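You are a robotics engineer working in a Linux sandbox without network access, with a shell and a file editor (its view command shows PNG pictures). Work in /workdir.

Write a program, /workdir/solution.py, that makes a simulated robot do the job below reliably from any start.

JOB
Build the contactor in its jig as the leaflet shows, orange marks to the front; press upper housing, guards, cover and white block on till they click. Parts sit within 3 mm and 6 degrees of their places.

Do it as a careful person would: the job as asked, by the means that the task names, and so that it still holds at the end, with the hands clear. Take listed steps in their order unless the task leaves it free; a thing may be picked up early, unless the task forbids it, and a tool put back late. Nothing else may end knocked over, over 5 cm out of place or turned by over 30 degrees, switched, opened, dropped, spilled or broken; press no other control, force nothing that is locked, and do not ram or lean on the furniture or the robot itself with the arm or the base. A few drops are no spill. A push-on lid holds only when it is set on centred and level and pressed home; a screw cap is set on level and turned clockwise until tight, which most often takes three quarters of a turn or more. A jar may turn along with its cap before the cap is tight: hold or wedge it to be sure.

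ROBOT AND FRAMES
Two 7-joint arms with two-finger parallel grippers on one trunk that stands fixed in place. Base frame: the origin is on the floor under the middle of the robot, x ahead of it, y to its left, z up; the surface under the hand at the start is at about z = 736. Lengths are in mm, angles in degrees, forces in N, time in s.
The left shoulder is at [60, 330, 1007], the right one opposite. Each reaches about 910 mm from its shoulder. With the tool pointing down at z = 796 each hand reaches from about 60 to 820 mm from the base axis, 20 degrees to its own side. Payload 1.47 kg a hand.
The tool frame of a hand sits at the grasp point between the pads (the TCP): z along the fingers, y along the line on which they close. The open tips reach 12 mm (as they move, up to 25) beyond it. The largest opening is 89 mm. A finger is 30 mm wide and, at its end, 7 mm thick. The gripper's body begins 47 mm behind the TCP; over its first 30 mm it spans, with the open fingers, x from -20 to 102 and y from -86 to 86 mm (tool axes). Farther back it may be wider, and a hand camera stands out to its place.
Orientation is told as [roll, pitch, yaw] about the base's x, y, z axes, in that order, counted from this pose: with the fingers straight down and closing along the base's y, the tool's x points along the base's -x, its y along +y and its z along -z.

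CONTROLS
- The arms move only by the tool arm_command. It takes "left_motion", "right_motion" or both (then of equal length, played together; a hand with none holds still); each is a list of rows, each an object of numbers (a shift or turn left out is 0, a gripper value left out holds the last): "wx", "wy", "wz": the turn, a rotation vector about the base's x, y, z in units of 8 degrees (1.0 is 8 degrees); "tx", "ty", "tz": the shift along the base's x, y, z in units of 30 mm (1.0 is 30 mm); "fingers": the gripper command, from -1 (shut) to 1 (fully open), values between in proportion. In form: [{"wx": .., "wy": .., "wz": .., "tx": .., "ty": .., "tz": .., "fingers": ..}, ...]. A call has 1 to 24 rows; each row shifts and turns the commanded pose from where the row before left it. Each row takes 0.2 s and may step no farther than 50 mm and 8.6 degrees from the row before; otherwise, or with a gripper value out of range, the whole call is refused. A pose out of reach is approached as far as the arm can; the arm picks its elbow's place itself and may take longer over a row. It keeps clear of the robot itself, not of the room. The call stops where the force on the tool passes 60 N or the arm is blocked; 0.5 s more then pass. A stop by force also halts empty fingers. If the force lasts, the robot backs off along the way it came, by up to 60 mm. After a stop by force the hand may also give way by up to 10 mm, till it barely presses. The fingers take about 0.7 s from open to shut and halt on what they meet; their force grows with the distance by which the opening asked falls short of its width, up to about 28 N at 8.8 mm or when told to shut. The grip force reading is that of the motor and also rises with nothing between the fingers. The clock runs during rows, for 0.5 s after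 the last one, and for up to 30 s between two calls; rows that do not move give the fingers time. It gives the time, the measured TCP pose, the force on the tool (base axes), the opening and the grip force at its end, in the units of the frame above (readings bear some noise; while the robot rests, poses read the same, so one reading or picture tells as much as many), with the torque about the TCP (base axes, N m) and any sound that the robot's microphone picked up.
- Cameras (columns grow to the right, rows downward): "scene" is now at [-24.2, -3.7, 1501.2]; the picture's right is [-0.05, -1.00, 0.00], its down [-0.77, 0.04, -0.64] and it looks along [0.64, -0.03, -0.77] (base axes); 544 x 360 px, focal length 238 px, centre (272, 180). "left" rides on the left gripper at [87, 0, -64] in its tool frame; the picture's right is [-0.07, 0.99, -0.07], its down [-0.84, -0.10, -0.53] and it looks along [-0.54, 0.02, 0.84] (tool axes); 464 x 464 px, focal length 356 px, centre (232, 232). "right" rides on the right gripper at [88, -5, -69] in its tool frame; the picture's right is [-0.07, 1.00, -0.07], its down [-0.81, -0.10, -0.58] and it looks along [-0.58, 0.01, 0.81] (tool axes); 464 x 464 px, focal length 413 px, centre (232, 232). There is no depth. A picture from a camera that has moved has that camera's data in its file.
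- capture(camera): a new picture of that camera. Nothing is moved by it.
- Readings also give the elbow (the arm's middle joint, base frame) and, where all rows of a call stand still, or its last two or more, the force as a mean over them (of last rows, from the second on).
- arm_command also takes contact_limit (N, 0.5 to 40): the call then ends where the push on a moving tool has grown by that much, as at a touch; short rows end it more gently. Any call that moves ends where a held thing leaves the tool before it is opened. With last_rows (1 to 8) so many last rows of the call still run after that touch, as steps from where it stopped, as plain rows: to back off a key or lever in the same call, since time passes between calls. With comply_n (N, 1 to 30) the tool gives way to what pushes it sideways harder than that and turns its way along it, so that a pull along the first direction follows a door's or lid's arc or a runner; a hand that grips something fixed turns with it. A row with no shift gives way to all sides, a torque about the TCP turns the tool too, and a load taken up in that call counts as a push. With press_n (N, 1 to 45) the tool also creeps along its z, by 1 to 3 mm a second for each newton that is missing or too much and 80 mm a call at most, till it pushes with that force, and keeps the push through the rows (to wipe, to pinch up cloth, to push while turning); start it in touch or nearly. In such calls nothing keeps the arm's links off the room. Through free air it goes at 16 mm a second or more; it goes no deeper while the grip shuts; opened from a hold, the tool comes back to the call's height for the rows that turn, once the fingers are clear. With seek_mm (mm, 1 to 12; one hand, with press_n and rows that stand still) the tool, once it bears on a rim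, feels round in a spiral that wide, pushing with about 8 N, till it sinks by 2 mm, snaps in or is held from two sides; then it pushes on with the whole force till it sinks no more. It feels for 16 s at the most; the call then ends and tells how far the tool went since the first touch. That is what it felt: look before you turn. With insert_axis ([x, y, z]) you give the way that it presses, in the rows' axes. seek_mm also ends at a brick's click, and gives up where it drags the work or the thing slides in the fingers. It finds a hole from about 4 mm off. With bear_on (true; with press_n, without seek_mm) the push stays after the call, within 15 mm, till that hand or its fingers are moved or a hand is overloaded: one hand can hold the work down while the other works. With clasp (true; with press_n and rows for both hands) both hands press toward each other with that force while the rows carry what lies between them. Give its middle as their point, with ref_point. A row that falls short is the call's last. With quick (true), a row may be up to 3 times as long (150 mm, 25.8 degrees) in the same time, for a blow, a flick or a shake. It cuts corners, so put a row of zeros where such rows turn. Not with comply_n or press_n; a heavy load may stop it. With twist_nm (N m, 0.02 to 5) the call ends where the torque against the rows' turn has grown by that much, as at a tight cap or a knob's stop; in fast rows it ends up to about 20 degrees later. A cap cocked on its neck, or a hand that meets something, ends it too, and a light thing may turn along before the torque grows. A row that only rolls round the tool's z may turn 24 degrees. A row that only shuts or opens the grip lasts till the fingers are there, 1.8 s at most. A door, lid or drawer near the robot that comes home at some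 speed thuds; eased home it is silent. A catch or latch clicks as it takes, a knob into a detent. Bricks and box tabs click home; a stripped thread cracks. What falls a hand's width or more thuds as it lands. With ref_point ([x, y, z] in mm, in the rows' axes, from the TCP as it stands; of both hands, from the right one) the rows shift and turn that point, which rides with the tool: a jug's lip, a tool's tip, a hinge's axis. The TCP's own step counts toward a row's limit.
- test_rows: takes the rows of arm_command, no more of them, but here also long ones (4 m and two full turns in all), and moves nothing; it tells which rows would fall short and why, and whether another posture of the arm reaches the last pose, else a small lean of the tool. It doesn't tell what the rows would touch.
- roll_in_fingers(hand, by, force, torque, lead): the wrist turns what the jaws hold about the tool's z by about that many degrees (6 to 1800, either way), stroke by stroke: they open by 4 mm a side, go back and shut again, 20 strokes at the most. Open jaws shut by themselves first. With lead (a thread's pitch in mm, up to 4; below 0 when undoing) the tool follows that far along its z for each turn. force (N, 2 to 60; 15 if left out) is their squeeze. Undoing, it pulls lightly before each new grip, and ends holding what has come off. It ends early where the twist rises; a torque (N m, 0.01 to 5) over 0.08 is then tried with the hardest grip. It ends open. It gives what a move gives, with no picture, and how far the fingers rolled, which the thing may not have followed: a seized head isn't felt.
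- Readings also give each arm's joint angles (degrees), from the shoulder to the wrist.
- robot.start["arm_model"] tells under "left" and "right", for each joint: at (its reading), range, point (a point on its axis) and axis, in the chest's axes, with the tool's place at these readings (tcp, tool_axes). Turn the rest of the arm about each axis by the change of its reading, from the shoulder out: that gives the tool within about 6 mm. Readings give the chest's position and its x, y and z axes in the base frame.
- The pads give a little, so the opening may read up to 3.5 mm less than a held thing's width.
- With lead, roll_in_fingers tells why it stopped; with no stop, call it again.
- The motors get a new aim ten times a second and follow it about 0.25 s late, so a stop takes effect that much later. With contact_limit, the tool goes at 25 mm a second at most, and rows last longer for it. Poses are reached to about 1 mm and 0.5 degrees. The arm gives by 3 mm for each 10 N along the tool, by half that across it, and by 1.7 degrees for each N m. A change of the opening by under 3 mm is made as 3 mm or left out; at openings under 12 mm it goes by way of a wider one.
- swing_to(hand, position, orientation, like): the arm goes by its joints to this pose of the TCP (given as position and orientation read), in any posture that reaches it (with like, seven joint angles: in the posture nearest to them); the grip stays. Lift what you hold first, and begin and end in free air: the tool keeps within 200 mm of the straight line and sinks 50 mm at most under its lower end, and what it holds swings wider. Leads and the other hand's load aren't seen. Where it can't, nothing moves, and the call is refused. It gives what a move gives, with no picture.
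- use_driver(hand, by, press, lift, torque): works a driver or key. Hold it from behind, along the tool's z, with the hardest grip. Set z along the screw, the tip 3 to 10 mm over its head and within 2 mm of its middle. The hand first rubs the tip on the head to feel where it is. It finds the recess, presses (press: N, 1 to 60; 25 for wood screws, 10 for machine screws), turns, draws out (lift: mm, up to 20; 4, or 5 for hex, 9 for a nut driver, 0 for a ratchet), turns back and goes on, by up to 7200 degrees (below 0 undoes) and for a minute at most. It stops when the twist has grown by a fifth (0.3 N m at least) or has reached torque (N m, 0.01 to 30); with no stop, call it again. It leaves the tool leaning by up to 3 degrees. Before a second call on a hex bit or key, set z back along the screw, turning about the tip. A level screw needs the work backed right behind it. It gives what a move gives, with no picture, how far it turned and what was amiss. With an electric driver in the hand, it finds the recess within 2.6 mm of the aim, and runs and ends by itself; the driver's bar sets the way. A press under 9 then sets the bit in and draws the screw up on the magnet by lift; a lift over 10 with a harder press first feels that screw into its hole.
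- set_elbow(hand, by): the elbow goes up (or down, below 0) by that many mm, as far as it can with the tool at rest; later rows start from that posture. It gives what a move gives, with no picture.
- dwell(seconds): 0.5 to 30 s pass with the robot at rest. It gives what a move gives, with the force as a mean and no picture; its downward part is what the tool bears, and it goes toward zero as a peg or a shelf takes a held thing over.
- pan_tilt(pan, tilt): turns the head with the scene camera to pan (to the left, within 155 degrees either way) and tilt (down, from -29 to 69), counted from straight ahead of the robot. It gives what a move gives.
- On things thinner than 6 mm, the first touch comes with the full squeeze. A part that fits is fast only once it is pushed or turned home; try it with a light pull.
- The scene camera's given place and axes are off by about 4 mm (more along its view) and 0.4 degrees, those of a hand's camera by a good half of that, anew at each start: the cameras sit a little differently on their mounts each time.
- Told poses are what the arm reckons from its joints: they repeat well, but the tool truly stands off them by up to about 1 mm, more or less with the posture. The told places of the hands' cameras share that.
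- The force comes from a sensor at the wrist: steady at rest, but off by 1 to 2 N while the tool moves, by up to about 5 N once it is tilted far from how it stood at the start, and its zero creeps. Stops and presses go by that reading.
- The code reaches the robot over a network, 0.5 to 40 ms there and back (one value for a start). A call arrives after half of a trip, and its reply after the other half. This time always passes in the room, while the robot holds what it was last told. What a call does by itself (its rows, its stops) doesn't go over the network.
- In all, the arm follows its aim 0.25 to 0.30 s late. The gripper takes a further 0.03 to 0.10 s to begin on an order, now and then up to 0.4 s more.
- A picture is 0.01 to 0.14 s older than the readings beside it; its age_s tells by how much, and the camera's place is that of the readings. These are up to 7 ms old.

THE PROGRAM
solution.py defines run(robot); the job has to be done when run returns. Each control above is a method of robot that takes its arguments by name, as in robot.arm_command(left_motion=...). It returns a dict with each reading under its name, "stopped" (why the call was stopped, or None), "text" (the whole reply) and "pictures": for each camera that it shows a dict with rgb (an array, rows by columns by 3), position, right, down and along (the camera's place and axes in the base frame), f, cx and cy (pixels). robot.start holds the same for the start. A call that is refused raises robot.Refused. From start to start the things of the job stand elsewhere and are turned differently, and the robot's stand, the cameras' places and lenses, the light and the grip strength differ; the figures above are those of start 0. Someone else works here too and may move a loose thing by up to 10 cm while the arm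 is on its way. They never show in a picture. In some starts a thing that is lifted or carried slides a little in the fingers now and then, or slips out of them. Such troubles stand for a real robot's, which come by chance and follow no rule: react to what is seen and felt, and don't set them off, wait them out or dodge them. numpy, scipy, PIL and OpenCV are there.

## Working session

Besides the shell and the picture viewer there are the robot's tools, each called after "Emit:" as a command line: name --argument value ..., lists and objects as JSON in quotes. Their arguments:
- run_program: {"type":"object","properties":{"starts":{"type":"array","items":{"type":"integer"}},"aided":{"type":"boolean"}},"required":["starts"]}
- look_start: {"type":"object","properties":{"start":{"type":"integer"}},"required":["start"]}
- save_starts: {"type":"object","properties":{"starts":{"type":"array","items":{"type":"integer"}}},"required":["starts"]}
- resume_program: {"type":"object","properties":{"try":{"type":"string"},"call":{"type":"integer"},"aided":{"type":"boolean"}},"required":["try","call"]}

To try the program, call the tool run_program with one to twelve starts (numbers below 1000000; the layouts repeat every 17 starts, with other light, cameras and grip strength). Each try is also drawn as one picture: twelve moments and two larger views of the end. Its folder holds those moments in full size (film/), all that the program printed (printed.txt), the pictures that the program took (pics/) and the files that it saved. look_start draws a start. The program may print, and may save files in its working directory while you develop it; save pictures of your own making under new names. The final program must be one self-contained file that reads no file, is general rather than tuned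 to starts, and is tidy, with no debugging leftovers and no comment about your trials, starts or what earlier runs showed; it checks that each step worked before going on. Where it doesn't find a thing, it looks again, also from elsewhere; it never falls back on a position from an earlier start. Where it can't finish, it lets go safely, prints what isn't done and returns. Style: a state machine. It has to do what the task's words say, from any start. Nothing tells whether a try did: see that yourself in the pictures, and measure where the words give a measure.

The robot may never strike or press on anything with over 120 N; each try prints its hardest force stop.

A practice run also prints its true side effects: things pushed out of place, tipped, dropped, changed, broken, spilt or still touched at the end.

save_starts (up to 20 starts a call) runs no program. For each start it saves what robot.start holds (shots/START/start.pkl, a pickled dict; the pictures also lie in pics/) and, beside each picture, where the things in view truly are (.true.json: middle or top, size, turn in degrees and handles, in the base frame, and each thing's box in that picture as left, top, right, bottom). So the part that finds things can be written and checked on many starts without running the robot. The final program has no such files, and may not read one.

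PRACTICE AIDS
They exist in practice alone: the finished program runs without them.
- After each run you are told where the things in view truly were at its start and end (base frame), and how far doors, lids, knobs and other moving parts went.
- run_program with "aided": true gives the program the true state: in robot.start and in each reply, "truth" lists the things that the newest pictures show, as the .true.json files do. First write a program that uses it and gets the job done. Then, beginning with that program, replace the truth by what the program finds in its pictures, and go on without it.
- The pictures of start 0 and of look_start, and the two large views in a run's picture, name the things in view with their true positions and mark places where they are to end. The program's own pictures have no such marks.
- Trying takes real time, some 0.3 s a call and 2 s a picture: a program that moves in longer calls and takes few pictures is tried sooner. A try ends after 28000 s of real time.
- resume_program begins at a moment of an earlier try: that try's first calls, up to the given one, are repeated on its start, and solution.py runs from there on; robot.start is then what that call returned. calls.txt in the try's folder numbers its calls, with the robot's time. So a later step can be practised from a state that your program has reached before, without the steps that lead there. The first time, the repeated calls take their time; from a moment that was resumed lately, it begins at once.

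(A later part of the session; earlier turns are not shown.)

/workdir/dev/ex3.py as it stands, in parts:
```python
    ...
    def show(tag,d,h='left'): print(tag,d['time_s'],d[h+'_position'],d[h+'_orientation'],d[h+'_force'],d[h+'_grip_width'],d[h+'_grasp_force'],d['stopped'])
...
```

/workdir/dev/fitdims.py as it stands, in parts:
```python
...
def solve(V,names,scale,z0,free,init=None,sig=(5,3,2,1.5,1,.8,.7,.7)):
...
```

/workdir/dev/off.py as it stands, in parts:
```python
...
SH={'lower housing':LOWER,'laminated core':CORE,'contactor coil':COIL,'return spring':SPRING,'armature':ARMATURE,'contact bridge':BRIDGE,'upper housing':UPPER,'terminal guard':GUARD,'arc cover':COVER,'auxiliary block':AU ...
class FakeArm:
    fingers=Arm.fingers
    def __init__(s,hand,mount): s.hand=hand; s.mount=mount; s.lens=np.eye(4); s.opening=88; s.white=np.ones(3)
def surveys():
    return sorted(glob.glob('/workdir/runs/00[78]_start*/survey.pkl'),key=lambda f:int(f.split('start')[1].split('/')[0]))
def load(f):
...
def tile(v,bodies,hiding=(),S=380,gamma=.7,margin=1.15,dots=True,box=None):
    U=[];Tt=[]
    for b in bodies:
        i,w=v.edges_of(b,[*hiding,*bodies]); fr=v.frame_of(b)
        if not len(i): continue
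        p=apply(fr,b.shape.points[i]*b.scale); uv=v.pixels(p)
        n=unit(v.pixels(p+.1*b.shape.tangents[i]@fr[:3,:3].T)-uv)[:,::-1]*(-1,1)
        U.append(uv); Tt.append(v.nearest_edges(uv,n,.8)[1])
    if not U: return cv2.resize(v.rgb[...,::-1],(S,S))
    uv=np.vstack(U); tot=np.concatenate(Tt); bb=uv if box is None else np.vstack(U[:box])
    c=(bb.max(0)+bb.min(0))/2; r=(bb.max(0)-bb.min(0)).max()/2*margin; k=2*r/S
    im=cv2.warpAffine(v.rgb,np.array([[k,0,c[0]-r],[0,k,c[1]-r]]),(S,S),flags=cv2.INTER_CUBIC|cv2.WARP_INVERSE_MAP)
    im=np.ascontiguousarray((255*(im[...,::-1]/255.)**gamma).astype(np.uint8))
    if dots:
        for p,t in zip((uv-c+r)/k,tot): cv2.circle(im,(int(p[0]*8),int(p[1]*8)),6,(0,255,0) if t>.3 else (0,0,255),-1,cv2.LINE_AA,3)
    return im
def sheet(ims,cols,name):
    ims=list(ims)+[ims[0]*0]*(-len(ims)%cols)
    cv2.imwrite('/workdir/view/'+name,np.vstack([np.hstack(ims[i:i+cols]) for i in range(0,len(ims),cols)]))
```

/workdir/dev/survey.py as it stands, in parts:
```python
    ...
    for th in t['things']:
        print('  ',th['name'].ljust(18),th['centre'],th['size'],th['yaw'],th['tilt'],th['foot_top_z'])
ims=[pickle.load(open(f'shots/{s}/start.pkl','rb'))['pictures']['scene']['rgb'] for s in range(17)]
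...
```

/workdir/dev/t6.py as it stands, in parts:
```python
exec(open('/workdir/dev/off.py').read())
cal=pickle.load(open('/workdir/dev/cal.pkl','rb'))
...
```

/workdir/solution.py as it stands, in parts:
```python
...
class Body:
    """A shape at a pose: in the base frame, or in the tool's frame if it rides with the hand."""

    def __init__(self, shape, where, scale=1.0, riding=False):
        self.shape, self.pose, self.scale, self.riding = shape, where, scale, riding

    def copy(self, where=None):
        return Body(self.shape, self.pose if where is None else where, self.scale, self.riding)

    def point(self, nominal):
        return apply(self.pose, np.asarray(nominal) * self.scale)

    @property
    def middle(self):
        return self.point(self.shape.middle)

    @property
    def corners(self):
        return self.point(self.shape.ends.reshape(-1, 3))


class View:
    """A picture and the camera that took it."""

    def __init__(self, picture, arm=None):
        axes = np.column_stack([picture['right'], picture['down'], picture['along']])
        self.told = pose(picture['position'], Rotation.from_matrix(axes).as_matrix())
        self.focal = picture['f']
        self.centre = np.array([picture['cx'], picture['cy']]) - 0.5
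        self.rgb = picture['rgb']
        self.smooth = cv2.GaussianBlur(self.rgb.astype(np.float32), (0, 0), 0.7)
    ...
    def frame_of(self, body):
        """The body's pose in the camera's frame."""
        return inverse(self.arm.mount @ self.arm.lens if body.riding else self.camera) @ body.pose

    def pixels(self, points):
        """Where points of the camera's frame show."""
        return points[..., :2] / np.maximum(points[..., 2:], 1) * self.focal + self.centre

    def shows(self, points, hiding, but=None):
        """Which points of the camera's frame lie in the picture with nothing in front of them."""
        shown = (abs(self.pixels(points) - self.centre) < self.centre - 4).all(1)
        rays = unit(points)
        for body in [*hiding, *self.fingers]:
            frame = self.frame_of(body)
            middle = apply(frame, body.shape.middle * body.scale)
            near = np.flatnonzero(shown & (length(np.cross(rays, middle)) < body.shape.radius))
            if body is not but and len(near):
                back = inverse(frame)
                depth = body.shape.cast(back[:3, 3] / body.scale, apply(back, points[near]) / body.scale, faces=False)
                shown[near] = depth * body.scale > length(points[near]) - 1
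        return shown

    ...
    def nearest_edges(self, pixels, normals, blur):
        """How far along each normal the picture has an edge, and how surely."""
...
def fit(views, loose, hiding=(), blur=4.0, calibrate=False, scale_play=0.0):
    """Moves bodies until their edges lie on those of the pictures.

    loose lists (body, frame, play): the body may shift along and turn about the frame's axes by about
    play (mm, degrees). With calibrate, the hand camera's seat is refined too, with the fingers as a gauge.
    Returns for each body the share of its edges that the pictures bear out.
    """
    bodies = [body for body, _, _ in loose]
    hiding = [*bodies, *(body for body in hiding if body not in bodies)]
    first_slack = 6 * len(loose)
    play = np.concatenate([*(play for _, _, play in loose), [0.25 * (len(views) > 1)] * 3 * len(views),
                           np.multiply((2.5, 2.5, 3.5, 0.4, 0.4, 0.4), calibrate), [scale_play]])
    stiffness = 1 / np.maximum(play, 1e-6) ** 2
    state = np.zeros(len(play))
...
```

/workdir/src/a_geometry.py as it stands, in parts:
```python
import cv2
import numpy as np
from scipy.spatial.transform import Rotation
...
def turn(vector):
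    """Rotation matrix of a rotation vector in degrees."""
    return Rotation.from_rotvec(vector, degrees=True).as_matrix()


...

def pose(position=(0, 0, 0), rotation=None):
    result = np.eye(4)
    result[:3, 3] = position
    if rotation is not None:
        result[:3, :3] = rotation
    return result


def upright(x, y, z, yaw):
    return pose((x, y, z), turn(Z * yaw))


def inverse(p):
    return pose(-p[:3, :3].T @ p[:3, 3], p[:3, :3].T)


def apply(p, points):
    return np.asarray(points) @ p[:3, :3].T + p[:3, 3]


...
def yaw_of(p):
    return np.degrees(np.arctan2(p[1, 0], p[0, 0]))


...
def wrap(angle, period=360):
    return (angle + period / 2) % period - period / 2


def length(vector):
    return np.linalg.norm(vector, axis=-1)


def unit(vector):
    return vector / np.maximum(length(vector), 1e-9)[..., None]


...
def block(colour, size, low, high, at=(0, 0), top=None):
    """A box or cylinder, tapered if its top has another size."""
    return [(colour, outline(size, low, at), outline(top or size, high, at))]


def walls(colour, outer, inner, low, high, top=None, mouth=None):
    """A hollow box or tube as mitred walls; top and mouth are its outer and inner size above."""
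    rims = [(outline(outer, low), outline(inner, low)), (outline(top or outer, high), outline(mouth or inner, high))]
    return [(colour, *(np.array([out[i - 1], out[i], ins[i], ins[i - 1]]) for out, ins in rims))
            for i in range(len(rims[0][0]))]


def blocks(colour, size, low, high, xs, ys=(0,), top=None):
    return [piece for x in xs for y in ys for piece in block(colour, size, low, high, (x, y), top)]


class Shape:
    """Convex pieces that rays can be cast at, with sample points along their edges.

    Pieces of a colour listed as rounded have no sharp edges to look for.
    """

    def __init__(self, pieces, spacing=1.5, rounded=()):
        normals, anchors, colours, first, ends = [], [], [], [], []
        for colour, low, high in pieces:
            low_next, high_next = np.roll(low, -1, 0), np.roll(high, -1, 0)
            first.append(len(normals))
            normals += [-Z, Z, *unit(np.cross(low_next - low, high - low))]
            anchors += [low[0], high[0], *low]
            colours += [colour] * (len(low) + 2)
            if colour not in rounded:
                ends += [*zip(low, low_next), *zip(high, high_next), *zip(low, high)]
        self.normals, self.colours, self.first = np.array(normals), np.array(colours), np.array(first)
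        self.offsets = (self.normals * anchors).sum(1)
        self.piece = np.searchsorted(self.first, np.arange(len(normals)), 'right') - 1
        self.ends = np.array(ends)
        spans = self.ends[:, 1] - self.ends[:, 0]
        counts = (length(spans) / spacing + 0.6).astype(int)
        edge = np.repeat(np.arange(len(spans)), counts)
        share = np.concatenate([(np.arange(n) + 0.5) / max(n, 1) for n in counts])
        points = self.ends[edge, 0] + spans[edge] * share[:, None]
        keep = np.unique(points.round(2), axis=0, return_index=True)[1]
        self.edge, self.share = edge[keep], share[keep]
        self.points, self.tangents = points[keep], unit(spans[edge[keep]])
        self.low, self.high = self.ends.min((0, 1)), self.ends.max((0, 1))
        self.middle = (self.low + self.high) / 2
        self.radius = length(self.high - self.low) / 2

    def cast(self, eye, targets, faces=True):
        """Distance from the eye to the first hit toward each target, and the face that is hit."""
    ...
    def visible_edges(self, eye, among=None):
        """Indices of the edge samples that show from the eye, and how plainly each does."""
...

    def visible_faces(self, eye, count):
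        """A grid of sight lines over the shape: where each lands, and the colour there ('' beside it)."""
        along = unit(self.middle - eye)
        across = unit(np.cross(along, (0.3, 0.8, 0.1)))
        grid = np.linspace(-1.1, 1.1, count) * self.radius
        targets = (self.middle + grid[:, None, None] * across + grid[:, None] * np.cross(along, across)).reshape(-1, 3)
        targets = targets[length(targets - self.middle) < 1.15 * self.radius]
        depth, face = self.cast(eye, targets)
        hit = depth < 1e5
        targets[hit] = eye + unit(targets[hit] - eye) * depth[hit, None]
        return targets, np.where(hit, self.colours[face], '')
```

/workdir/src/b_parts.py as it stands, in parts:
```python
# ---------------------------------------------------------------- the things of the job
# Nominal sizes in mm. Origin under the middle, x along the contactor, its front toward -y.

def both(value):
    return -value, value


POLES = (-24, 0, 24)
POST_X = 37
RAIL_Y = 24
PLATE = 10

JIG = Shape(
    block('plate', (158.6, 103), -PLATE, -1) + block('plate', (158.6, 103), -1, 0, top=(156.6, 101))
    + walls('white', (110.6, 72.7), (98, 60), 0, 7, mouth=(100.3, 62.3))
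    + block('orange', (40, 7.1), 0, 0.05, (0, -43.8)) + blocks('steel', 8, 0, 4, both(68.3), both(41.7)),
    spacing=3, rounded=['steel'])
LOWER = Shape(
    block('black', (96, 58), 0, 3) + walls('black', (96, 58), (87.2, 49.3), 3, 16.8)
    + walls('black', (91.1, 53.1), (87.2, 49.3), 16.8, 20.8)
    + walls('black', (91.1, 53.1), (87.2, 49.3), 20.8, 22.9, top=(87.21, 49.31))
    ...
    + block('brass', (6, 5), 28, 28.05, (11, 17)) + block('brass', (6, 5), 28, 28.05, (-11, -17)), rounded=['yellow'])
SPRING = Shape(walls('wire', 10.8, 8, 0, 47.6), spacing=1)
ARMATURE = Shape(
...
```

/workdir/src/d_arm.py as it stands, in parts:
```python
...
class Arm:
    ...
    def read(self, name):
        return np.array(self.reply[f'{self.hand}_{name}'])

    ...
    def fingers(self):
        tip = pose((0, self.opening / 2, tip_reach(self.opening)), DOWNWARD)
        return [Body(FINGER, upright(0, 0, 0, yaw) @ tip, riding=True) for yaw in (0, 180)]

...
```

```bash
cd /workdir && python - <<'EOF'
s=open('src/a_geometry.py').read()
s=s.replace("import cv2\n","from functools import cached_property\n\nimport cv2\n",1)
a=s.index("    def visible_faces")
s=s[:a]+'''    def visible_faces(self, eye, count):
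        """A grid of sight lines over the shape: where they land, and the colour there."""
        along = unit(self.middle - eye)
        across = unit(np.cross(along, (1, 0.01, 0.02)))
        axes = np.array([across, np.cross(along, across)])
        rays = self.ends.reshape(-1, 3) - eye
        spread = rays @ axes.T / (rays @ along)[:, None]
        grid = np.linspace(spread.min(0), spread.max(0), 2 * count + 1)[1::2]
        rays = unit(along + np.stack(np.meshgrid(*grid.T), -1).reshape(-1, 2) @ axes)
        depth, face = self.cast(eye, eye + rays)
        hit = depth < 1e5
        return eye + rays[hit] * depth[hit, None], self.colours[face[hit]]
'''
s=s.replace('''        self.radius = length(self.high - self.low) / 2
''','''        self.radius = length(self.high - self.low) / 2
        self.colour = pieces[0][0]
''').replace('''    Pieces of a colour listed''','''    The first piece has the main colour. Pieces of a colour listed''').replace(" as rounded have no sharp edges to look for."," as rounded have no edges to look for.")
open('src/a_geometry.py','w').write(s)

s=open('src/b_parts.py').read()
a=s.index("JIG = "); b=s.index("LOWER = ")
s=s[:a]+'''JIG = Shape(
    block('white', (157.8, 102.4), -PLATE, -1) + block('white', (157.8, 102.4), -1, 0, top=(155.8, 100.4))
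    + walls('white', (110.1, 72.3), (97.6, 59.6), 0, 7, mouth=(99.9, 61.9))
    + block('orange', (40, 7.1), 0, 0.05, (0, -43.6)) + blocks('steel', 8, 0, 4, both(68), both(41.5)),
    spacing=3, rounded=['steel'])
MAGNET_TRAY = Shape(block('white', (259.6, 219.6), -FLOOR, 0) + walls('white', (259.6, 219.6), (253.6, 213.6), 0, 12), 5)
TOP_TRAY = Shape(block('sky', (265, 228), -FLOOR, 0) + walls('sky', (265, 228), (259, 222), 0, 6), 5)
'''+s[b:]
s=s.replace("PLATE = 10\n","PLATE = 10\nFLOOR = 4\n")
s=s.replace("SPRING = Shape(walls('wire', 10.8, 8, 0, 47.6), spacing=1)","SPRING = Shape(block('wire', 10.8, 0, 47.6), spacing=1)")
s=s.replace('''def both(value):''','''# Range of each colour in logarithms of red over green, blue over green, and brightness over the picture's.
COLOURS = {
    'black': ((-0.08, -0.03, -9), (0.05, 0.08, -0.05)), 'steel': ((-0.06, -0.04, -9), (0.05, 0.07, 0.3)),
    'grey': ((-0.06, -0.05, -0.5), (0.05, 0.05, 0.8)), 'label': ((-0.06, -0.08, -0.3), (0.05, 0.05, 9)),
    'white': ((-0.05, -0.12, 0), (0.07, 0.04, 9)), 'silver': ((-0.15, -0.06, -0.4), (0.05, 0.15, 9)),
    'wire': ((-0.07, -0.05, -0.4), (0.05, 0.05, 0.5)), 'sky': ((-0.35, 0.11, -0.4), (-0.08, 0.3, 9)),
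    'red': ((0.55, -0.3, -9), (9, 0.1, 9)), 'orange': ((0.27, -9, -9), (9, -0.1, 9)),
    'copper': ((0.12, -9, -9), (0.85, -0.15, 9)), 'yellow': ((0.05, -9, -9), (0.9, -0.25, 9)),
    'brass': ((-0.03, -9, -9), (0.3, -0.2, 9)), 'green': ((-9, -9, -9), (-0.2, -0.15, 9)),
    'blue': ((-9, 0.33, -9), (-0.15, 9, 9))}


def both(value):''').replace("# Nominal sizes in mm. Origin under the middle, x along the contactor, its front toward -y.\n","").replace("POLES = (","# Nominal sizes in mm. Origin under the middle, x along the contactor, its front toward -y.\nPOLES = (")
open('src/b_parts.py','w').write(s)
EOF
cat > src/c_vision.py <<'EOF'


# ---------------------------------------------------------------- seeing

class Body:
    """A shape at a pose: in the base frame, or in the tool's frame if it rides with the hand."""

    def __init__(self, shape, where, scale=1.0, riding=False):
        self.shape, self.pose, self.scale, self.riding = shape, where, scale, riding

    def copy(self, where=None):
        return Body(self.shape, self.pose if where is None else where, self.scale, self.riding)

    def point(self, nominal):
        return apply(self.pose, np.asarray(nominal) * self.scale)

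    @property
    def middle(self):
        return self.point(self.shape.middle)

    @property
    def corners(self):
        return self.point(self.shape.ends.reshape(-1, 3))


class Relief:
    """The edges of a picture."""

    def __init__(self, picture):
        self.picture, self.fields = picture, {}

    def nearest(self, pixels, normals, blur):
        """How far along each normal there is an edge, and how surely."""
        span = np.ceil(2.5 * blur + 1)
        steps = np.arange(-span, span + 0.1, 0.5)
        profile = 0
        for aside in (-1.5, 0, 1.5):
            line = (pixels + aside * normals[:, ::-1] * (-1, 1))[:, None] + steps[:, None] * normals[:, None]
            profile += cv2.remap(self.picture, line.astype(np.float32), None, cv2.INTER_CUBIC,
                                 borderMode=cv2.BORDER_REPLICATE) / 3
        slope = np.sqrt(((profile[:, 2:] - profile[:, :-2]) ** 2).mean(2))
        before, here, after = slope[:, :-2], slope[:, 1:-1], slope[:, 2:]
        peak = (here > before) & (here >= after)
        offsets = steps[2:-2] + peak * 0.25 * (before - after) / np.minimum(before - 2 * here + after, -1e-6)
        pull = peak * here ** 2 / (here ** 2 + 16) * np.exp(-0.5 * (offsets / blur) ** 2)
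        return (pull * offsets).sum(1) / (pull.sum(1) + 1e-9), pull.sum(1)

    def field(self, blur):
        """For each pixel a complex number: the edge strength round it, at twice the angle of the edge's normal."""
        blur = 1.25 ** round(np.log(blur) / np.log(1.25))
        if blur not in self.fields:
            down, right = np.gradient(self.picture, axis=(0, 1))
            squared = ((right + 1j * down) ** 2).mean(2)
            squared /= abs(squared) + (2 + self.picture.mean(2) / 40) ** 2
            real, imaginary = (cv2.GaussianBlur(part, (0, 0), blur) for part in (squared.real, squared.imag))
            self.fields[blur] = (real + 1j * imaginary) * np.float32(np.hypot(1, blur / 2))
        return self.fields[blur]


def tones_of(rgb):
    red, green, blue = np.moveaxis(np.log(rgb + 4), -1, 0)
    return np.stack([red - green, blue - green, (red + green + blue) / 3], -1)


class View:
    """A picture and the camera that took it."""

    def __init__(self, picture, arm=None):
        axes = np.column_stack([picture['right'], picture['down'], picture['along']])
        self.told = pose(picture['position'], Rotation.from_matrix(axes).as_matrix())
        self.focal = picture['f']
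        self.centre = np.array([picture['cx'], picture['cy']]) - 0.5
        self.rgb = cv2.GaussianBlur(picture['rgb'].astype(np.float32), (0, 0), 0.7)
        self.arm = arm
        self.tool = self.told @ inverse(arm.mount) if arm else None
        self.fingers = arm.fingers() if arm else []
        self.slack = np.zeros(3)
        self.reliefs, self.likenesses = {}, {}

    @property
    def camera(self):
        return pose(self.slack) @ self.told @ self.arm.lens if self.arm else self.told

    @cached_property
    def cast(self):
        """The colour cast, judged by the brightest things that are not overexposed."""
        pixels = self.rgb[self.rgb.max(2) < 248]
        return np.median(tones_of(pixels[pixels.min(1) >= np.percentile(pixels.min(1), 96)]), 0)[:2]

    @cached_property
    def tones(self):
        cast = self.arm.cast if self.arm and self.arm.cast is not None else self.cast
        return tones_of(self.rgb) - np.float32([*cast, np.log(self.rgb.mean() + 4)])

    def likeness(self, colour):
        if colour not in self.likenesses:
            excess = (self.tones - np.clip(self.tones, *np.float32(COLOURS[colour]))) / np.float32([0.05, 0.05, 0.2])
            self.likenesses[colour] = np.exp(-(excess ** 2).sum(2))
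        return self.likenesses[colour]

    def relief(self, shape):
        """Edges to compare the shape with. For a spring, the gaps between its turns are filled in."""
        ribbed = shape.colour == 'wire'
        if ribbed not in self.reliefs:
            disc = cv2.getStructuringElement(cv2.MORPH_ELLIPSE, (5, 5))
            layers = [cv2.morphologyEx(self.rgb[..., :2], way, disc) for way in (cv2.MORPH_OPEN, cv2.MORPH_CLOSE)]
            self.reliefs[ribbed] = Relief(cv2.GaussianBlur(np.dstack(layers), (0, 0), 0.7) if ribbed else self.rgb)
        return self.reliefs[ribbed]

    def frame_of(self, body):
        """The body's pose in the camera's frame."""
        return inverse(self.arm.mount @ self.arm.lens if body.riding else self.camera) @ body.pose

    def pixels(self, points):
        """Where points of the camera's frame show."""
        return points[..., :2] / np.maximum(points[..., 2:], 1) * self.focal + self.centre

    def cells(self, points):
        """The same as indices into the flattened picture; points outside of it land on its border."""
        pixels = np.clip(self.pixels(points) + 0.5, 0, 2 * self.centre).astype(int)
        return pixels[..., 1] * self.rgb.shape[1] + pixels[..., 0]

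    def open_pixels(self, known):
        """A mask of the pixels that neither the fingers nor the known bodies take up."""
        mask = np.zeros(self.rgb.shape[:2], np.float32)
        mask[2:-2, 2:-2] = 1
        for body in [*known, *self.fingers]:
            corners = apply(self.frame_of(body), body.shape.ends.reshape(-1, 3) * body.scale)
            cv2.fillConvexPoly(mask, cv2.convexHull(self.pixels(corners).clip(-9000, 9000).round().astype(np.int32)), 0)
        return mask

    def shows(self, points, hiding, but=None):
        """Which points of the camera's frame lie in the picture with nothing in front of them."""
        shown = (abs(self.pixels(points) - self.centre) < self.centre - 4).all(1)
        rays = unit(points)
        for body in [*hiding, *self.fingers]:
            frame = self.frame_of(body)
            middle = apply(frame, body.shape.middle * body.scale)
            near = np.flatnonzero(shown & (length(np.cross(rays, middle)) < body.shape.radius))
            if body is not but and len(near):
                back = inverse(frame)
                depth = body.shape.cast(back[:3, 3] / body.scale, apply(back, points[near]) / body.scale, faces=False)
                shown[near] = depth * body.scale > length(points[near]) - 1
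        return shown

    def project(self, body, index):
        """Some edge samples of the body: their places in the camera's frame, and their normals in the picture."""
        frame = self.frame_of(body)
        points = apply(frame, body.shape.points[index] * body.scale)
        along = self.pixels(points + 0.1 * body.shape.tangents[index] @ frame[:3, :3].T) - self.pixels(points)
        return points, unit(along)[:, ::-1] * (-1, 1)

    def eye_of(self, body):
        return inverse(self.frame_of(body))[:3, 3] / body.scale

    def edges_of(self, body, hiding):
        index, weight = body.shape.visible_edges(self.eye_of(body))
        shown = self.shows(self.project(body, index)[0], hiding, body)
        return index[shown], weight[shown]

    def colours_of(self, body, hiding, count=36):
        """For sight lines that meet the body: the colour due there, and how well the picture has it."""
        points, colours = body.shape.visible_faces(self.eye_of(body), count)
        points = apply(self.frame_of(body), points * body.scale)
        shown = self.shows(points, hiding, body)
        cells = self.cells(points[shown])
        return colours[shown], np.array([self.likeness(c).flat[cell] for c, cell in zip(colours[shown], cells)])


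def agreement(views, body, hiding=()):
    """How well the pictures bear out the body's edges and colours, from 0 to 1."""
    edges, colours = np.array([0, 5.0]), np.array([0, 20.0])
    for view in views:
        index, weight = view.edges_of(body, hiding)
        points, normals = view.project(body, index)
        response = view.relief(body.shape).field(0.8).flat[view.cells(points)] * (normals @ (1, -1j)) ** 2
        edges += weight @ np.clip(2 * response.real, -1, 1), weight.sum()
        likeness = view.colours_of(body, hiding)[1]
        colours += likeness.sum(), len(likeness)
    return edges[0] / edges[1] * colours[0] / colours[1]


def scores(views, masks, body, shifts, step):
    """A rough agreement for the body at each of many shifts in the base frame."""
    shape = body.shape
    some = np.linspace(0, len(shape.points) - 1, min(len(shape.points), 300)).astype(int)
    edges, colours = np.zeros((2, 2, len(shifts)))
    for view, mask in zip(views, masks):
        moves = (shifts @ view.camera[:3, :3])[:, None]
        index, weight = shape.visible_edges(view.eye_of(body), some)
        points, normals = view.project(body, index)
        field = view.relief(shape).field(max(0.6, 0.55 * step * view.focal / length(view.eye_of(body))))
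        cells = view.cells(points + moves)
        shown = mask.take(cells)
        edges += ((field.take(cells) * shown) @ (weight * (normals @ (1, -1j)) ** 2)).real, (shown + 0.3) @ weight
        points, due = shape.visible_faces(view.eye_of(body), 10)
        cells = view.cells(apply(view.frame_of(body), points * body.scale) + moves)
        for colour in set(due):
            shown = mask.take(cells[:, due == colour])
            colours += (view.likeness(colour).take(cells[:, due == colour]) * shown).sum(1), (shown + 0.3).sum(1)
    return edges[0] / edges[1] * colours[0] / colours[1]


def search(views, body, attitudes, around, reach, known=(), count=4):
    """The likeliest places of a body on the level plane through a point, within reach of that point."""
    step = 0.06 * body.shape.radius + 0.6
    masks = [view.open_pixels(known) for view in views]
    line = np.arange(-reach, reach + step, step)
    places = np.stack(np.meshgrid(line, line, 0), -1).reshape(-1, 3)
    tiles = (places + reach) // (2 * (reach + step) / np.ceil(reach / max(50, body.shape.radius))) @ (1, 100, 0)
    places = places + around
    middles = places + body.copy(attitudes[0]).middle
    coloured = sum(cv2.blur(view.likeness(body.shape.colour) * mask, (9, 9)).take(
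        view.cells(apply(inverse(view.camera), middles))) for view, mask in zip(views, masks)) > 0.08 * len(views)
    results = []
    for tile in np.unique(tiles[coloured]):
        spots = places[coloured & (tiles == tile)]
        for attitude in attitudes:
            values = scores(views, masks, body.copy(pose(spots.mean(0)) @ attitude), spots - spots.mean(0), step)
            results.append((values.max(), body.copy(pose(spots[values.argmax()]) @ attitude)))
    best = []
    for _, candidate in sorted(results, key=lambda result: -result[0]):
        if len(best) < count and all(gap(candidate, other) > 5 * step for other in best):
            best.append(candidate)
    return best


def gap(body, other):
    """How far the same shape's corners are apart in two poses."""
    return length(body.corners - other.corners).max()


def moved_by(step):
    return pose(step[:3], turn(step[3:]))


def fit(views, loose, hiding=(), blur=4.0, calibrate=False, scale_play=0.0):
    """Moves bodies until their edges lie on those of the pictures.

    loose lists (body, frame, play): the body may shift along and turn about the frame's axes by about
    play (mm, degrees). With calibrate, the hand camera's seat on its bracket is refined too.
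    """
    bodies = [body for body, _, _ in loose]
    hiding = [*bodies, *(body for body in hiding if body not in bodies)]
    first_slack = 6 * len(loose)
    play = np.concatenate([*(play for _, _, play in loose), [0.25 * (len(views) > 1)] * 3 * len(views),
                           np.multiply((2.5, 2.5, 3.5, 0.4, 0.4, 0.4), calibrate), [scale_play]])
    stiffness = 1 / np.maximum(play, 1e-6) ** 2
    state = np.concatenate([np.zeros(first_slack), *(view.slack for view in views), np.zeros(7)])
    before = [body.copy() for body in bodies]
    lens = views[0].arm.lens if calibrate else None
    blurs = [*np.geomspace(blur, 0.8, 4 + int(4 * np.log(blur / 0.8))), 0.8, 0.8]
    for count, blur in enumerate(blurs):
        if count in (0, len(blurs) // 2):
            sights = [(i, k, *view.edges_of(body, hiding)) for i, view in enumerate(views) for k, body in enumerate(bodies)]
        matrix, vector = np.diag(stiffness), -stiffness * state
        for i, k, index, weight in sights:
            if not len(index):
                continue
            view, body, frame = views[i], bodies[k], views[i].frame_of(bodies[k])
            points, normals = view.project(body, index)
            pixels = view.pixels(points)
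            offset, sureness = view.relief(body.shape).nearest(pixels, normals, blur)
            gain = np.column_stack([normals * view.focal, -(normals * (pixels - view.centre)).sum(1)]) / points[:, 2:]
            pivot = frame @ inverse(body.pose) @ loose[k][1]
            lever = points - apply(pivot, state[6 * k:6 * k + 3])
            rows = np.zeros((len(index), len(state)))
            rows[:, 6 * k:6 * k + 3] = gain @ pivot[:3, :3]
            rows[:, 6 * k + 3:6 * k + 6] = np.radians(np.cross(lever, gain)) @ pivot[:3, :3]
            rows[:, first_slack + 3 * i:first_slack + 3 * i + 3] = -gain @ view.camera[:3, :3] * (not body.riding)
            rows[:, -7:-1] = -np.hstack([gain, np.radians(np.cross(points, gain))])
            rows[:, -1] = (gain * (points - frame[:3, 3])).sum(1) / body.scale
            trust = weight * sureness / (sureness + 0.3) / (8 * blur ** 2)
            matrix += rows.T @ (rows * trust[:, None])
            vector += rows.T @ (trust * offset)
        state += np.linalg.solve(matrix, vector)
        for k, (body, frame, _) in enumerate(loose):
            body.pose = frame @ moved_by(state[6 * k:6 * k + 6]) @ inverse(frame) @ before[k].pose
            body.scale = before[k].scale + state[-1]
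        for i, view in enumerate(views):
            view.slack = state[first_slack + 3 * i:first_slack + 3 * i + 3].copy()
        if calibrate:
            views[0].arm.lens = lens @ moved_by(state[-7:-1])
    for view in views:
        view.slack = np.zeros(3)


def locate(views, body, attitudes, around, reach, known=(), rise=1.5, count=4):
    """Searches for a body that rests on a level plane. Returns its agreement and the body as it lies."""
    best = 0, None
    for candidate in search(views, body, attitudes, around, reach, known, count):
        blur = max(1.5, 0.07 * body.shape.radius * views[0].focal / length(views[0].eye_of(candidate)))
        fit(views, [(candidate, pose(candidate.middle), (10, 10, rise, 0, 0, 15))], known, blur)
        best = max(best, (agreement(views, candidate, known), candidate), key=lambda result: result[0])
    return best


def standing(period=180, step=7.5):
    return [upright(0, 0, 0, yaw) for yaw in np.arange(0, period, step)]
EOF
python - <<'EOF'
s=open('/workdir/dev/off.py').read()
s=s.replace("s.white=np.ones(3)","s.cast=None").replace("v.nearest_edges(uv,n,.8)","v.relief(b.shape).nearest(uv,n,.8)")
s=s.replace("def surveys():","_vi=View.__init__\ndef _init(s,p,a=None):\n    _vi(s,p,a); s.raw=p['rgb']\nView.__init__=_init\ndef surveys():").replace("v.rgb","v.raw")
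open('/workdir/dev/off.py','w').write(s)
EOF
cat > dev/t7.py <<'EOF'
exec(open('/workdir/dev/off.py').read())
cal=pickle.load(open('/workdir/dev/cal.pkl','rb'))
for f in surveys():
    r=load(f); v=View(r['scene']); o=[]; t0=time.time(); known=[]
    tr={t['name']:t for t in r['T']}
    J=cal[r['n'],'left'][0]
    for sh,z,true,yaw in((MAGNET_TRAY,744,tr['magnet parts tray']['centre'],tr['magnet parts tray']['yaw']),(JIG,750,J[:3,3],yaw_of(J)),(TOP_TRAY,744,tr['top parts tray']['centre'],tr['top parts tray']['yaw'])):
        s,b=locate([v],Body(sh,np.eye(4),.97),standing(),np.array([600,0,z]),500,known,rise=0)
        o+=['| %.2f'%s,(b.pose[:2,3]-true[:2]).round(),'%.0f'%wrap(yaw_of(b.pose)-yaw,180)]; known.append(b)
    print(r['n'],*o,'%.1f'%(time.time()-t0))
EOF
python dev/t7.py
```

```text
3 | 0.58 [ 2. -4.] -0 | 0.73 [ 8. -4.] -0 | 0.38 [ 7. -2.] 0 4.2
7 | 0.59 [-13.   4.] 1 | 0.69 [-8.  3.] 0 | 0.38 [-5. -5.] 2 4.3
9 | 0.54 [-11.   3.] -0 | 0.71 [-3.  1.] 1 | 0.50 [-4. -2.] -0 5.0
11 | 0.50 [-4. -2.] 0 | 0.67 [1. 3.] -1 | 0.43 [ 4. -0.] 0 4.6
17 | 0.61 [-10.  -5.] 0 | 0.74 [-1. -3.] -1 | 0.45 [-1.  0.] -0 4.5
18 | 0.63 [ 1. -8.] -1 | 0.73 [ 7. -6.] 0 | 0.38 [-1.  1.] 1 5.9
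19 | 0.58 [-8. 17.] -0 | 0.77 [-1. 11.] -0 | 0.47 [-4.  5.] 1 4.7
21 | 0.63 [11.  3.] 1 | 0.71 [17.  1.] -1 | 0.34 [11. -5.] 6 4.2
22 | 0.59 [ 9. -0.] -0 | 0.73 [15.  3.] 1 | 0.46 [ 5. 10.] -0 5.9
23 | 0.56 [-4. -5.] 1 | 0.77 [-3. -5.] -0 | 0.44 [-1.  2.] -1 4.9
25 | 0.61 [ 1. -3.] -1 | 0.68 [ 7. -5.] 0 | 0.38 [ 3. -2.] 2 4.8
27 | 0.63 [ 3. -0.] 1 | 0.75 [10.  0.] 0 | 0.39 [15. 12.] 0 5.1
29 | 0.54 [12. -2.] -0 | 0.74 [21.  0.] 1 | 0.35 [17. 13.] 1 4.5
32 | 0.64 [ 4. -5.] -0 | 0.72 [11. -1.] 0 | 0.48 [8. 9.] -1 4.8
33 | 0.54 [-6. -8.] -2 | 0.75 [-1. -2.] 0 | 0.44 [-3.  1.] -1 5.2
```

```bash
cd /workdir && cat > dev/t8.py <<'EOF'
exec(open('/workdir/dev/off.py').read())
cal=pickle.load(open('/workdir/dev/cal.pkl','rb'))
MAG=['lower housing','armature','contactor coil','laminated core','return spring','return spring']
TOP=['upper housing','arc cover','auxiliary block','terminal guard','terminal guard','contact bridge','contact bridge','contact bridge']
def one(f):
    r=load(f); out=[]
    for h in('left','right'):
        p,s,L=cal[r['n'],h]; a=r['arms'][h]; a.lens=L; s/=.995
        a.cast=np.median([v.cast for v in r['V']['jig',h]],0)
        vs=r['V']['tray',h][:2]
        tray=[t for t in r['T'] if 'parts tray' in t['name'] and (t['centre'][1]-p[1,3])*(1 if h=='left' else -1)>0][0]
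        known=[]; t0=time.time(); o=[]
        names=MAG if 'mag' in tray['name'] else TOP
        for n in names+sorted(set(names),key=names.index):
            sc,b=locate(vs,Body(SH[n],np.eye(4),s),standing(1 if 'spr' in n else 180),np.array([*tray['centre'][:2],p[2,3]-6]),180,known)
            if b is None: o.append('--'); continue
            t=min((t for t in r['T'] if t['name']==n),key=lambda t:length(b.middle-t['centre']))
            e=length(b.middle-t['centre']); ey=0 if 'spr' in n else abs(wrap(yaw_of(b.pose)-t['yaw'],180))
            if len(known)<len(names):
                o.append('%.2f'%sc+('' if e<2.5 and ey<3 else '(BAD %.0f %.0f)'%(e,ey))); known.append(b)
                if len(known)==len(names): o.append('%.0fs | false'%(time.time()-t0))
            else: o.append('%.2f'%sc)
        out.append((tray['name'][:3],r['n'],' '.join(o)))
    return out
from multiprocessing import Pool
for x in sorted(sum(Pool(2).map(one,surveys()),[])): print(*x)
EOF
time python dev/t8.py
```

```text
mag 3 0.85 0.67 0.66 0.65 0.76 0.60 16s | false 0.07 -- 0.14 0.10 0.21
mag 7 0.81 0.58 0.61 0.67 0.46(BAD 3 0) 0.59 14s | false 0.04 -- 0.09 0.14 0.39
mag 9 0.77 0.65 0.72 0.63 0.52 0.36 16s | false 0.04 -- 0.21 0.13 0.36
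mag 11 0.84 0.66 0.62 0.71 0.63 0.56 16s | false 0.14 -- 0.12 0.24 0.36
mag 17 0.84 0.62 0.64 0.69 0.78 0.72 15s | false 0.11 -- 0.10 0.26 0.34
mag 18 0.86(BAD 3 0) 0.60 0.70(BAD 3 0) 0.75(BAD 3 0) 0.69 0.59(BAD 3 0) 17s | false 0.12 -- 0.18 0.09 0.28
mag 19 0.83 0.70 0.71 0.68 0.73 0.70 16s | false 0.06 -- 0.24 0.15 0.42
mag 21 0.80 0.66 0.70 0.70 0.61 0.44(BAD 104 0) 17s | false 0.06 -- 0.15 0.11 0.34
mag 22 0.80 0.65 0.67 0.70 0.80 0.67 15s | false 0.02 -- 0.14 0.11 0.17
mag 23 0.76 0.61 0.67 0.63 0.68 0.65 15s | false 0.08 -- 0.17 0.18 0.38
mag 25 0.83 0.63 0.66 0.72 0.69 0.67 15s | false 0.10 -- 0.11 0.13 0.27
mag 27 0.81(BAD 3 0) 0.61(BAD 3 0) 0.57 0.61(BAD 3 0) 0.51(BAD 4 0) 0.51 18s | false 0.08 -- 0.16 0.30 0.43
mag 29 0.78 0.70 0.66 0.68 0.74 0.57(BAD 3 0) 16s | false 0.18 -- 0.12 0.14 0.46
mag 32 0.82 0.62 0.70 0.66 0.79 0.60(BAD 3 0) 14s | false 0.03 -- 0.09 0.19 0.25
mag 33 0.81 0.61 0.73 0.70 0.67 0.54 16s | false 0.02 -- 0.15 0.04 0.45
top 3 0.66 0.60 0.71 0.84 0.81 0.59 0.59 0.58 9s | false 0.09 0.12 0.17 -- --
top 7 0.71 0.61 0.67 0.75 0.75 0.65 0.65 0.61 10s | false 0.11 0.02 0.17 0.75 0.19
top 9 0.66 0.56 0.74 0.88 0.87 0.59 0.59 0.57 9s | false 0.02 0.00 0.01 0.00 --
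top 11 0.63 0.56 0.63 0.80 0.74 0.59 0.56 0.42 8s | false 0.04 0.01 0.05 -- --
top 17 0.66 0.60 0.78 0.90 0.87 0.66 0.66 0.63 7s | false 0.05 0.02 0.12 0.02 --
top 18 0.76 0.70 0.77 0.87 0.82 0.67 0.62 0.62 8s | false 0.13 0.06 0.19 -- --
top 19 0.69 0.62 0.74 0.81 0.79 0.57 0.56 0.55 8s | false 0.03 0.01 0.11 0.10 --
top 21 0.69 0.63 0.77 0.82 0.80 0.57 0.56 0.56 9s | false 0.09 0.04 0.16 0.22 --
top 22 0.67 0.54 0.76 0.82 0.79 0.63 0.60 0.55 8s | false 0.06 0.04 0.06 0.01 --
top 23 0.60 0.68 0.69 0.87 0.84 0.67 0.64 0.63 8s | false 0.03 0.01 0.13 0.29 --
top 25 0.63 0.67 0.64 0.90 0.84 0.72 0.64 0.43 9s | false 0.04 0.05 0.08 -- --
top 27 0.69 0.67 0.64 0.88 0.83 0.70 0.66 0.64 6s | false 0.01 0.07 -- 0.10 --
top 29 0.67 0.57 0.65 0.88 0.84 0.66 0.64 0.62 7s | false 0.04 0.04 0.01 0.03 --
top 32 0.61 0.61 0.55 0.88 0.83 0.66 0.59 0.42 7s | false 0.07 0.04 0.04 -- --
top 33 0.77 0.60 0.76 0.86 0.86 0.66(BAD 1 4) 0.66 0.65 7s | false 0.03 0.03 0.02 0.86 --
real	5m20.436s
user	9m47.534s
sys	0m3.127s
```

```bash
cd /workdir && cat > dev/t9.py <<'EOF'
exec(open('/workdir/dev/off.py').read())
import json
cal=pickle.load(open('/workdir/dev/cal.pkl','rb'))
LAY={}
for f in surveys():
    r=load(f); LAY[r['n']%17]=(cal[r['n'],'left'][0],r['scale'],[t for t in r['T']],r['floor'])
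for n in(13,14):
    T={};best=(0,None)
    for m in(n,n+17):
        st=pickle.load(open(f'shots/{m}/start.pkl','rb'))
        for g in glob.glob(f'shots/{m}/pics/*.true.json'):
            j=json.load(open(g))
            for t in (j if isinstance(j,list) else j['things']):
                if m==n or not any(k[0]==t['name'] and length(np.subtract(k[1],t['centre'][:2]))<12 for k in T): T[t['name'],tuple(t['centre'][:2])]=t
        best=max(best,locate([View(st['pictures']['scene'])],Body(JIG,np.eye(4),.97),standing(),np.array([600,0,750]),200,rise=0),key=lambda x:x[0])
    T=list(T.values()); p=best[1].pose
    fl=np.median([t['centre'][2]-t['size'][2]/2 for t in T if t['name'] in SH])
    LAY[n]=(upright(*p[:2,3],fl+6,wrap(yaw_of(p)+90,180)-90),.97,T,fl); print(n,best[0],len(T))
pickle.dump(LAY,open('dev/layouts.pkl','wb'))
for n in sorted(LAY):
    J,s,T,fl=LAY[n]; o=[]
    for side in(1,-1):
        sh=np.array([60,330*side]); d=J[:2,3]-sh
        P=[t for t in T if t['name'] in SH and (t['centre'][1]-J[1,3])*side>0]
        far=max(P,key=lambda t:length(t['centre'][:2]-sh))
        o+=['|','mag' if any('core' in t['name'] or 'spring' in t['name'] for t in P) else 'top','jig %.0f rel %.0f'%(length(d),np.degrees(np.arctan2(d[1],d[0]))-yaw_of(J)-90),'far %.0f %s'%(length(far['centre'][:2]-sh),far['name'][:12].ljust(12))]
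    print('%2d'%n,J[:3,3].round(),round(yaw_of(J)),*o)
st=pickle.load(open('shots/0/start.pkl','rb')); print(st['arm_model']['left'])
EOF
python dev/t9.py
```

```text
13 0.6746631990590248 13
14 0.7334285097607399 16
 0 [637.  13. 746.] -81 | mag jig 658 rel -38 far 628 armature     | top jig 671 rel 21 far 642 arc cover   
 1 [623. 112. 747.] -84 | mag jig 604 rel -27 far 577 lower housin | top jig 716 rel 33 far 691 upper housin
 2 [ 622. -160.  751.] -94 | top jig 746 rel -37 far 658 arc cover    | mag jig 587 rel 21 far 624 armature    
 3 [639. -37. 751.] -98 | top jig 686 rel -25 far 719 contact brid | mag jig 649 rel 35 far 675 return sprin
 4 [643.  11. 745.] -81 | mag jig 665 rel -37 far 653 armature     | top jig 676 rel 22 far 676 arc cover   
 5 [623. -44. 753.] -95 | top jig 676 rel -28 far 632 arc cover    | mag jig 631 rel 32 far 601 return sprin
 6 [585. -44. 756.] -97 | top jig 645 rel -28 far 587 terminal gua | mag jig 598 rel 36 far 517 return sprin
 7 [683.  45. 750.] -76 | top jig 685 rel -38 far 609 arc cover    | mag jig 727 rel 17 far 716 armature    
 8 [615. -63. 750.] -97 | top jig 680 rel -28 far 622 contact brid | mag jig 615 rel 33 far 544 laminated co
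 9 [604. -47. 743.] -88 | top jig 662 rel -37 far 537 arc cover    | mag jig 614 rel 25 far 613 armature    
10 [610.  52. 745.] -80 | mag jig 617 rel -36 far 660 armature     | top jig 670 rel 25 far 674 upper housin
11 [643.  34. 756.] -79 | top jig 654 rel -38 far 637 contact brid | mag jig 688 rel 21 far 644 laminated co
12 [590.  20. 759.] -85 | top jig 614 rel -35 far 619 contact brid | mag jig 635 rel 29 far 652 return sprin
13 [691.  29. 752.] -80 | top jig 699 rel -35 far 622 contact brid | mag jig 726 rel 20 far 640 contactor co
14 [636.   3. 742.] -86 | mag jig 662 rel -34 far 609 armature     | top jig 665 rel 26 far 610 upper housin
15 [ 622. -102.  757.] -100 | top jig 709 rel -28 far 639 upper housin | mag jig 606 rel 32 far 586 armature    
16 [551. -25. 752.] -93 | top jig 606 rel -33 far 592 upper housin | mag jig 578 rel 35 far 511 lower housin
{'at': [73.08, -23.18, -41.21, 114.95, -15.13, 83.21, -143.93], 'range': [[-175.0, 175.0], [-116.0, 118.0], [-175.0, 175.0], [-3.0, 181.0], [-175.0, 175.0], [-95.0, 178.0], [-175.0, 175.0]], 'point': [[60.0, 330.0, 0.0], [60.0, 330.0, 0.0], [26.4, 440.3, 269.4], [70.1, 415.7, 284.9], [364.0, 226.4, 318.3], [364.0, 226.4, 318.3], [425.3, 181.7, 221.3]], 'axis': [[0.0, 0.0, -1.0], [0.9567, 0.291, 0.0], [0.1145, -0.3765, -0.9193], [0.5435, 0.7983, -0.2593], [-0.8023, 0.5849, 0.1192], [0.5891, 0.808, -0.0002], [0.001, -0.0005, 1.0]], 'slides': [False, False, False, False, False, False, False], 'tcp': [425.2, 181.8, 71.5], 'tool_axes': [[-1.0, 0.0004, 0.001], [0.0004, 1.0, 0.0005], [-0.001, 0.0005, -1.0]]}
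```

```bash
cd /workdir && cat > dev/t10.py <<'EOF'
exec(open('/workdir/dev/off.py').read())
LAY=pickle.load(open('dev/layouts.pkl','rb'))
for n in sorted(LAY):
    J,s,T,fl=LAY[n]
    for t in T:
        if t['name']=='leaflet':
            P=inverse(upright(*t['centre'],t['yaw']))
            print(n,t['size'],t['foot_top_z'],t['yaw'],t['tilt'],'jig',apply(P,J[:3,3]).round(),sorted([tuple(map(int,apply(P,u['centre'])[1::-1])) for u in T if u['name'] in SH],key=lambda p:abs(p[0]))[:3])
ims=[]
cal=pickle.load(open('/workdir/dev/cal.pkl','rb'))
for f in surveys():
    r=load(f); v=View(r['scene'])
    xs,ys=np.meshgrid(np.arange(1100,380,-3.),np.arange(560,-560,-3.),indexing='ij')
    px=v.pixels(apply(inverse(v.camera),np.stack([xs,ys,xs*0+r['floor']-4],-1))).astype(np.float32)
    im=cv2.remap(v.raw[...,::-1].copy(),px,None,cv2.INTER_CUBIC); cv2.putText(im,str(r['n']%17),(5,230),0,.7,(0,255,255),2); ims.append(im)
sheet(ims,4,'a.png')
EOF
python dev/t10.py
```

```text
0 [403.0, 185.0, 255.0] [735.0, 990.0] -77.0 0 jig [ -24. -311. -117.] [(-220, -315), (-231, -200), (-305, -396)]
1 [427.0, 196.0, 270.0] [736.0, 1006.0] -89.0 0 jig [ -45. -327. -124.] [(-239, 223), (-266, 106), (-300, 250)]
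2 [410.0, 188.0, 259.0] [740.0, 999.0] -98.0 0 jig [   6. -344. -119.] [(-253, 277), (-290, 167), (-352, -171)]
3 [400.0, 183.0, 252.0] [741.0, 993.0] -94.0 0 jig [-131. -323. -116.] [(-223, -304), (-231, -362), (-233, 64)]
4 [406.0, 186.0, 257.0] [734.0, 991.0] -80.0 0 jig [  21. -304. -117.] [(-218, -147), (-232, -272), (-263, 301)]
5 [452.0, 207.0, 285.0] [743.0, 1029.0] -87.0 0 jig [  22. -287. -133.] [(-203, -296), (-227, -187), (-264, 232)]
6 [436.0, 200.0, 275.0] [747.0, 1022.0] -111.0 0 jig [ -25. -351. -128.] [(-299, 172), (-304, 278), (-308, 142)]
7 [441.0, 202.0, 279.0] [740.0, 1019.0] -67.0 0 jig [ -85. -322. -129.] [(-294, -227), (-310, -355), (-349, 200)]
8 [397.0, 182.0, 251.0] [739.0, 989.0] -83.0 0 jig [-200. -293. -114.] [(-218, -501), (-223, -462), (-236, -384)]
9 [421.0, 193.0, 266.0] [733.0, 999.0] -81.0 0 jig [ -83. -281. -123.] [(-258, -346), (-261, 228), (-281, -459)]
10 [427.0, 196.0, 270.0] [735.0, 1005.0] -83.0 0 jig [ 106. -301. -125.] [(-173, -72), (-207, -200), (-224, 334)]
11 [453.0, 208.0, 286.0] [746.0, 1032.0] -72.0 0 jig [-156. -231. -133.] [(-119, -453), (-126, -329), (-145, -404)]
12 [431.0, 198.0, 272.0] [749.0, 1021.0] -86.0 0 jig [ -10. -318. -126.] [(-213, -258), (-217, -295), (-223, 229)]
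15 [418.0, 192.0, 264.0] [747.0, 1011.0] -98.0 0 jig [  94. -344. -122.] [(-283, 360), (-325, -179), (-347, 440)]
16 [402.0, 185.0, 254.0] [742.0, 996.0] -99.0 0 jig [   2. -339. -117.] [(-294, -360), (-295, 206), (-316, 317)]
```

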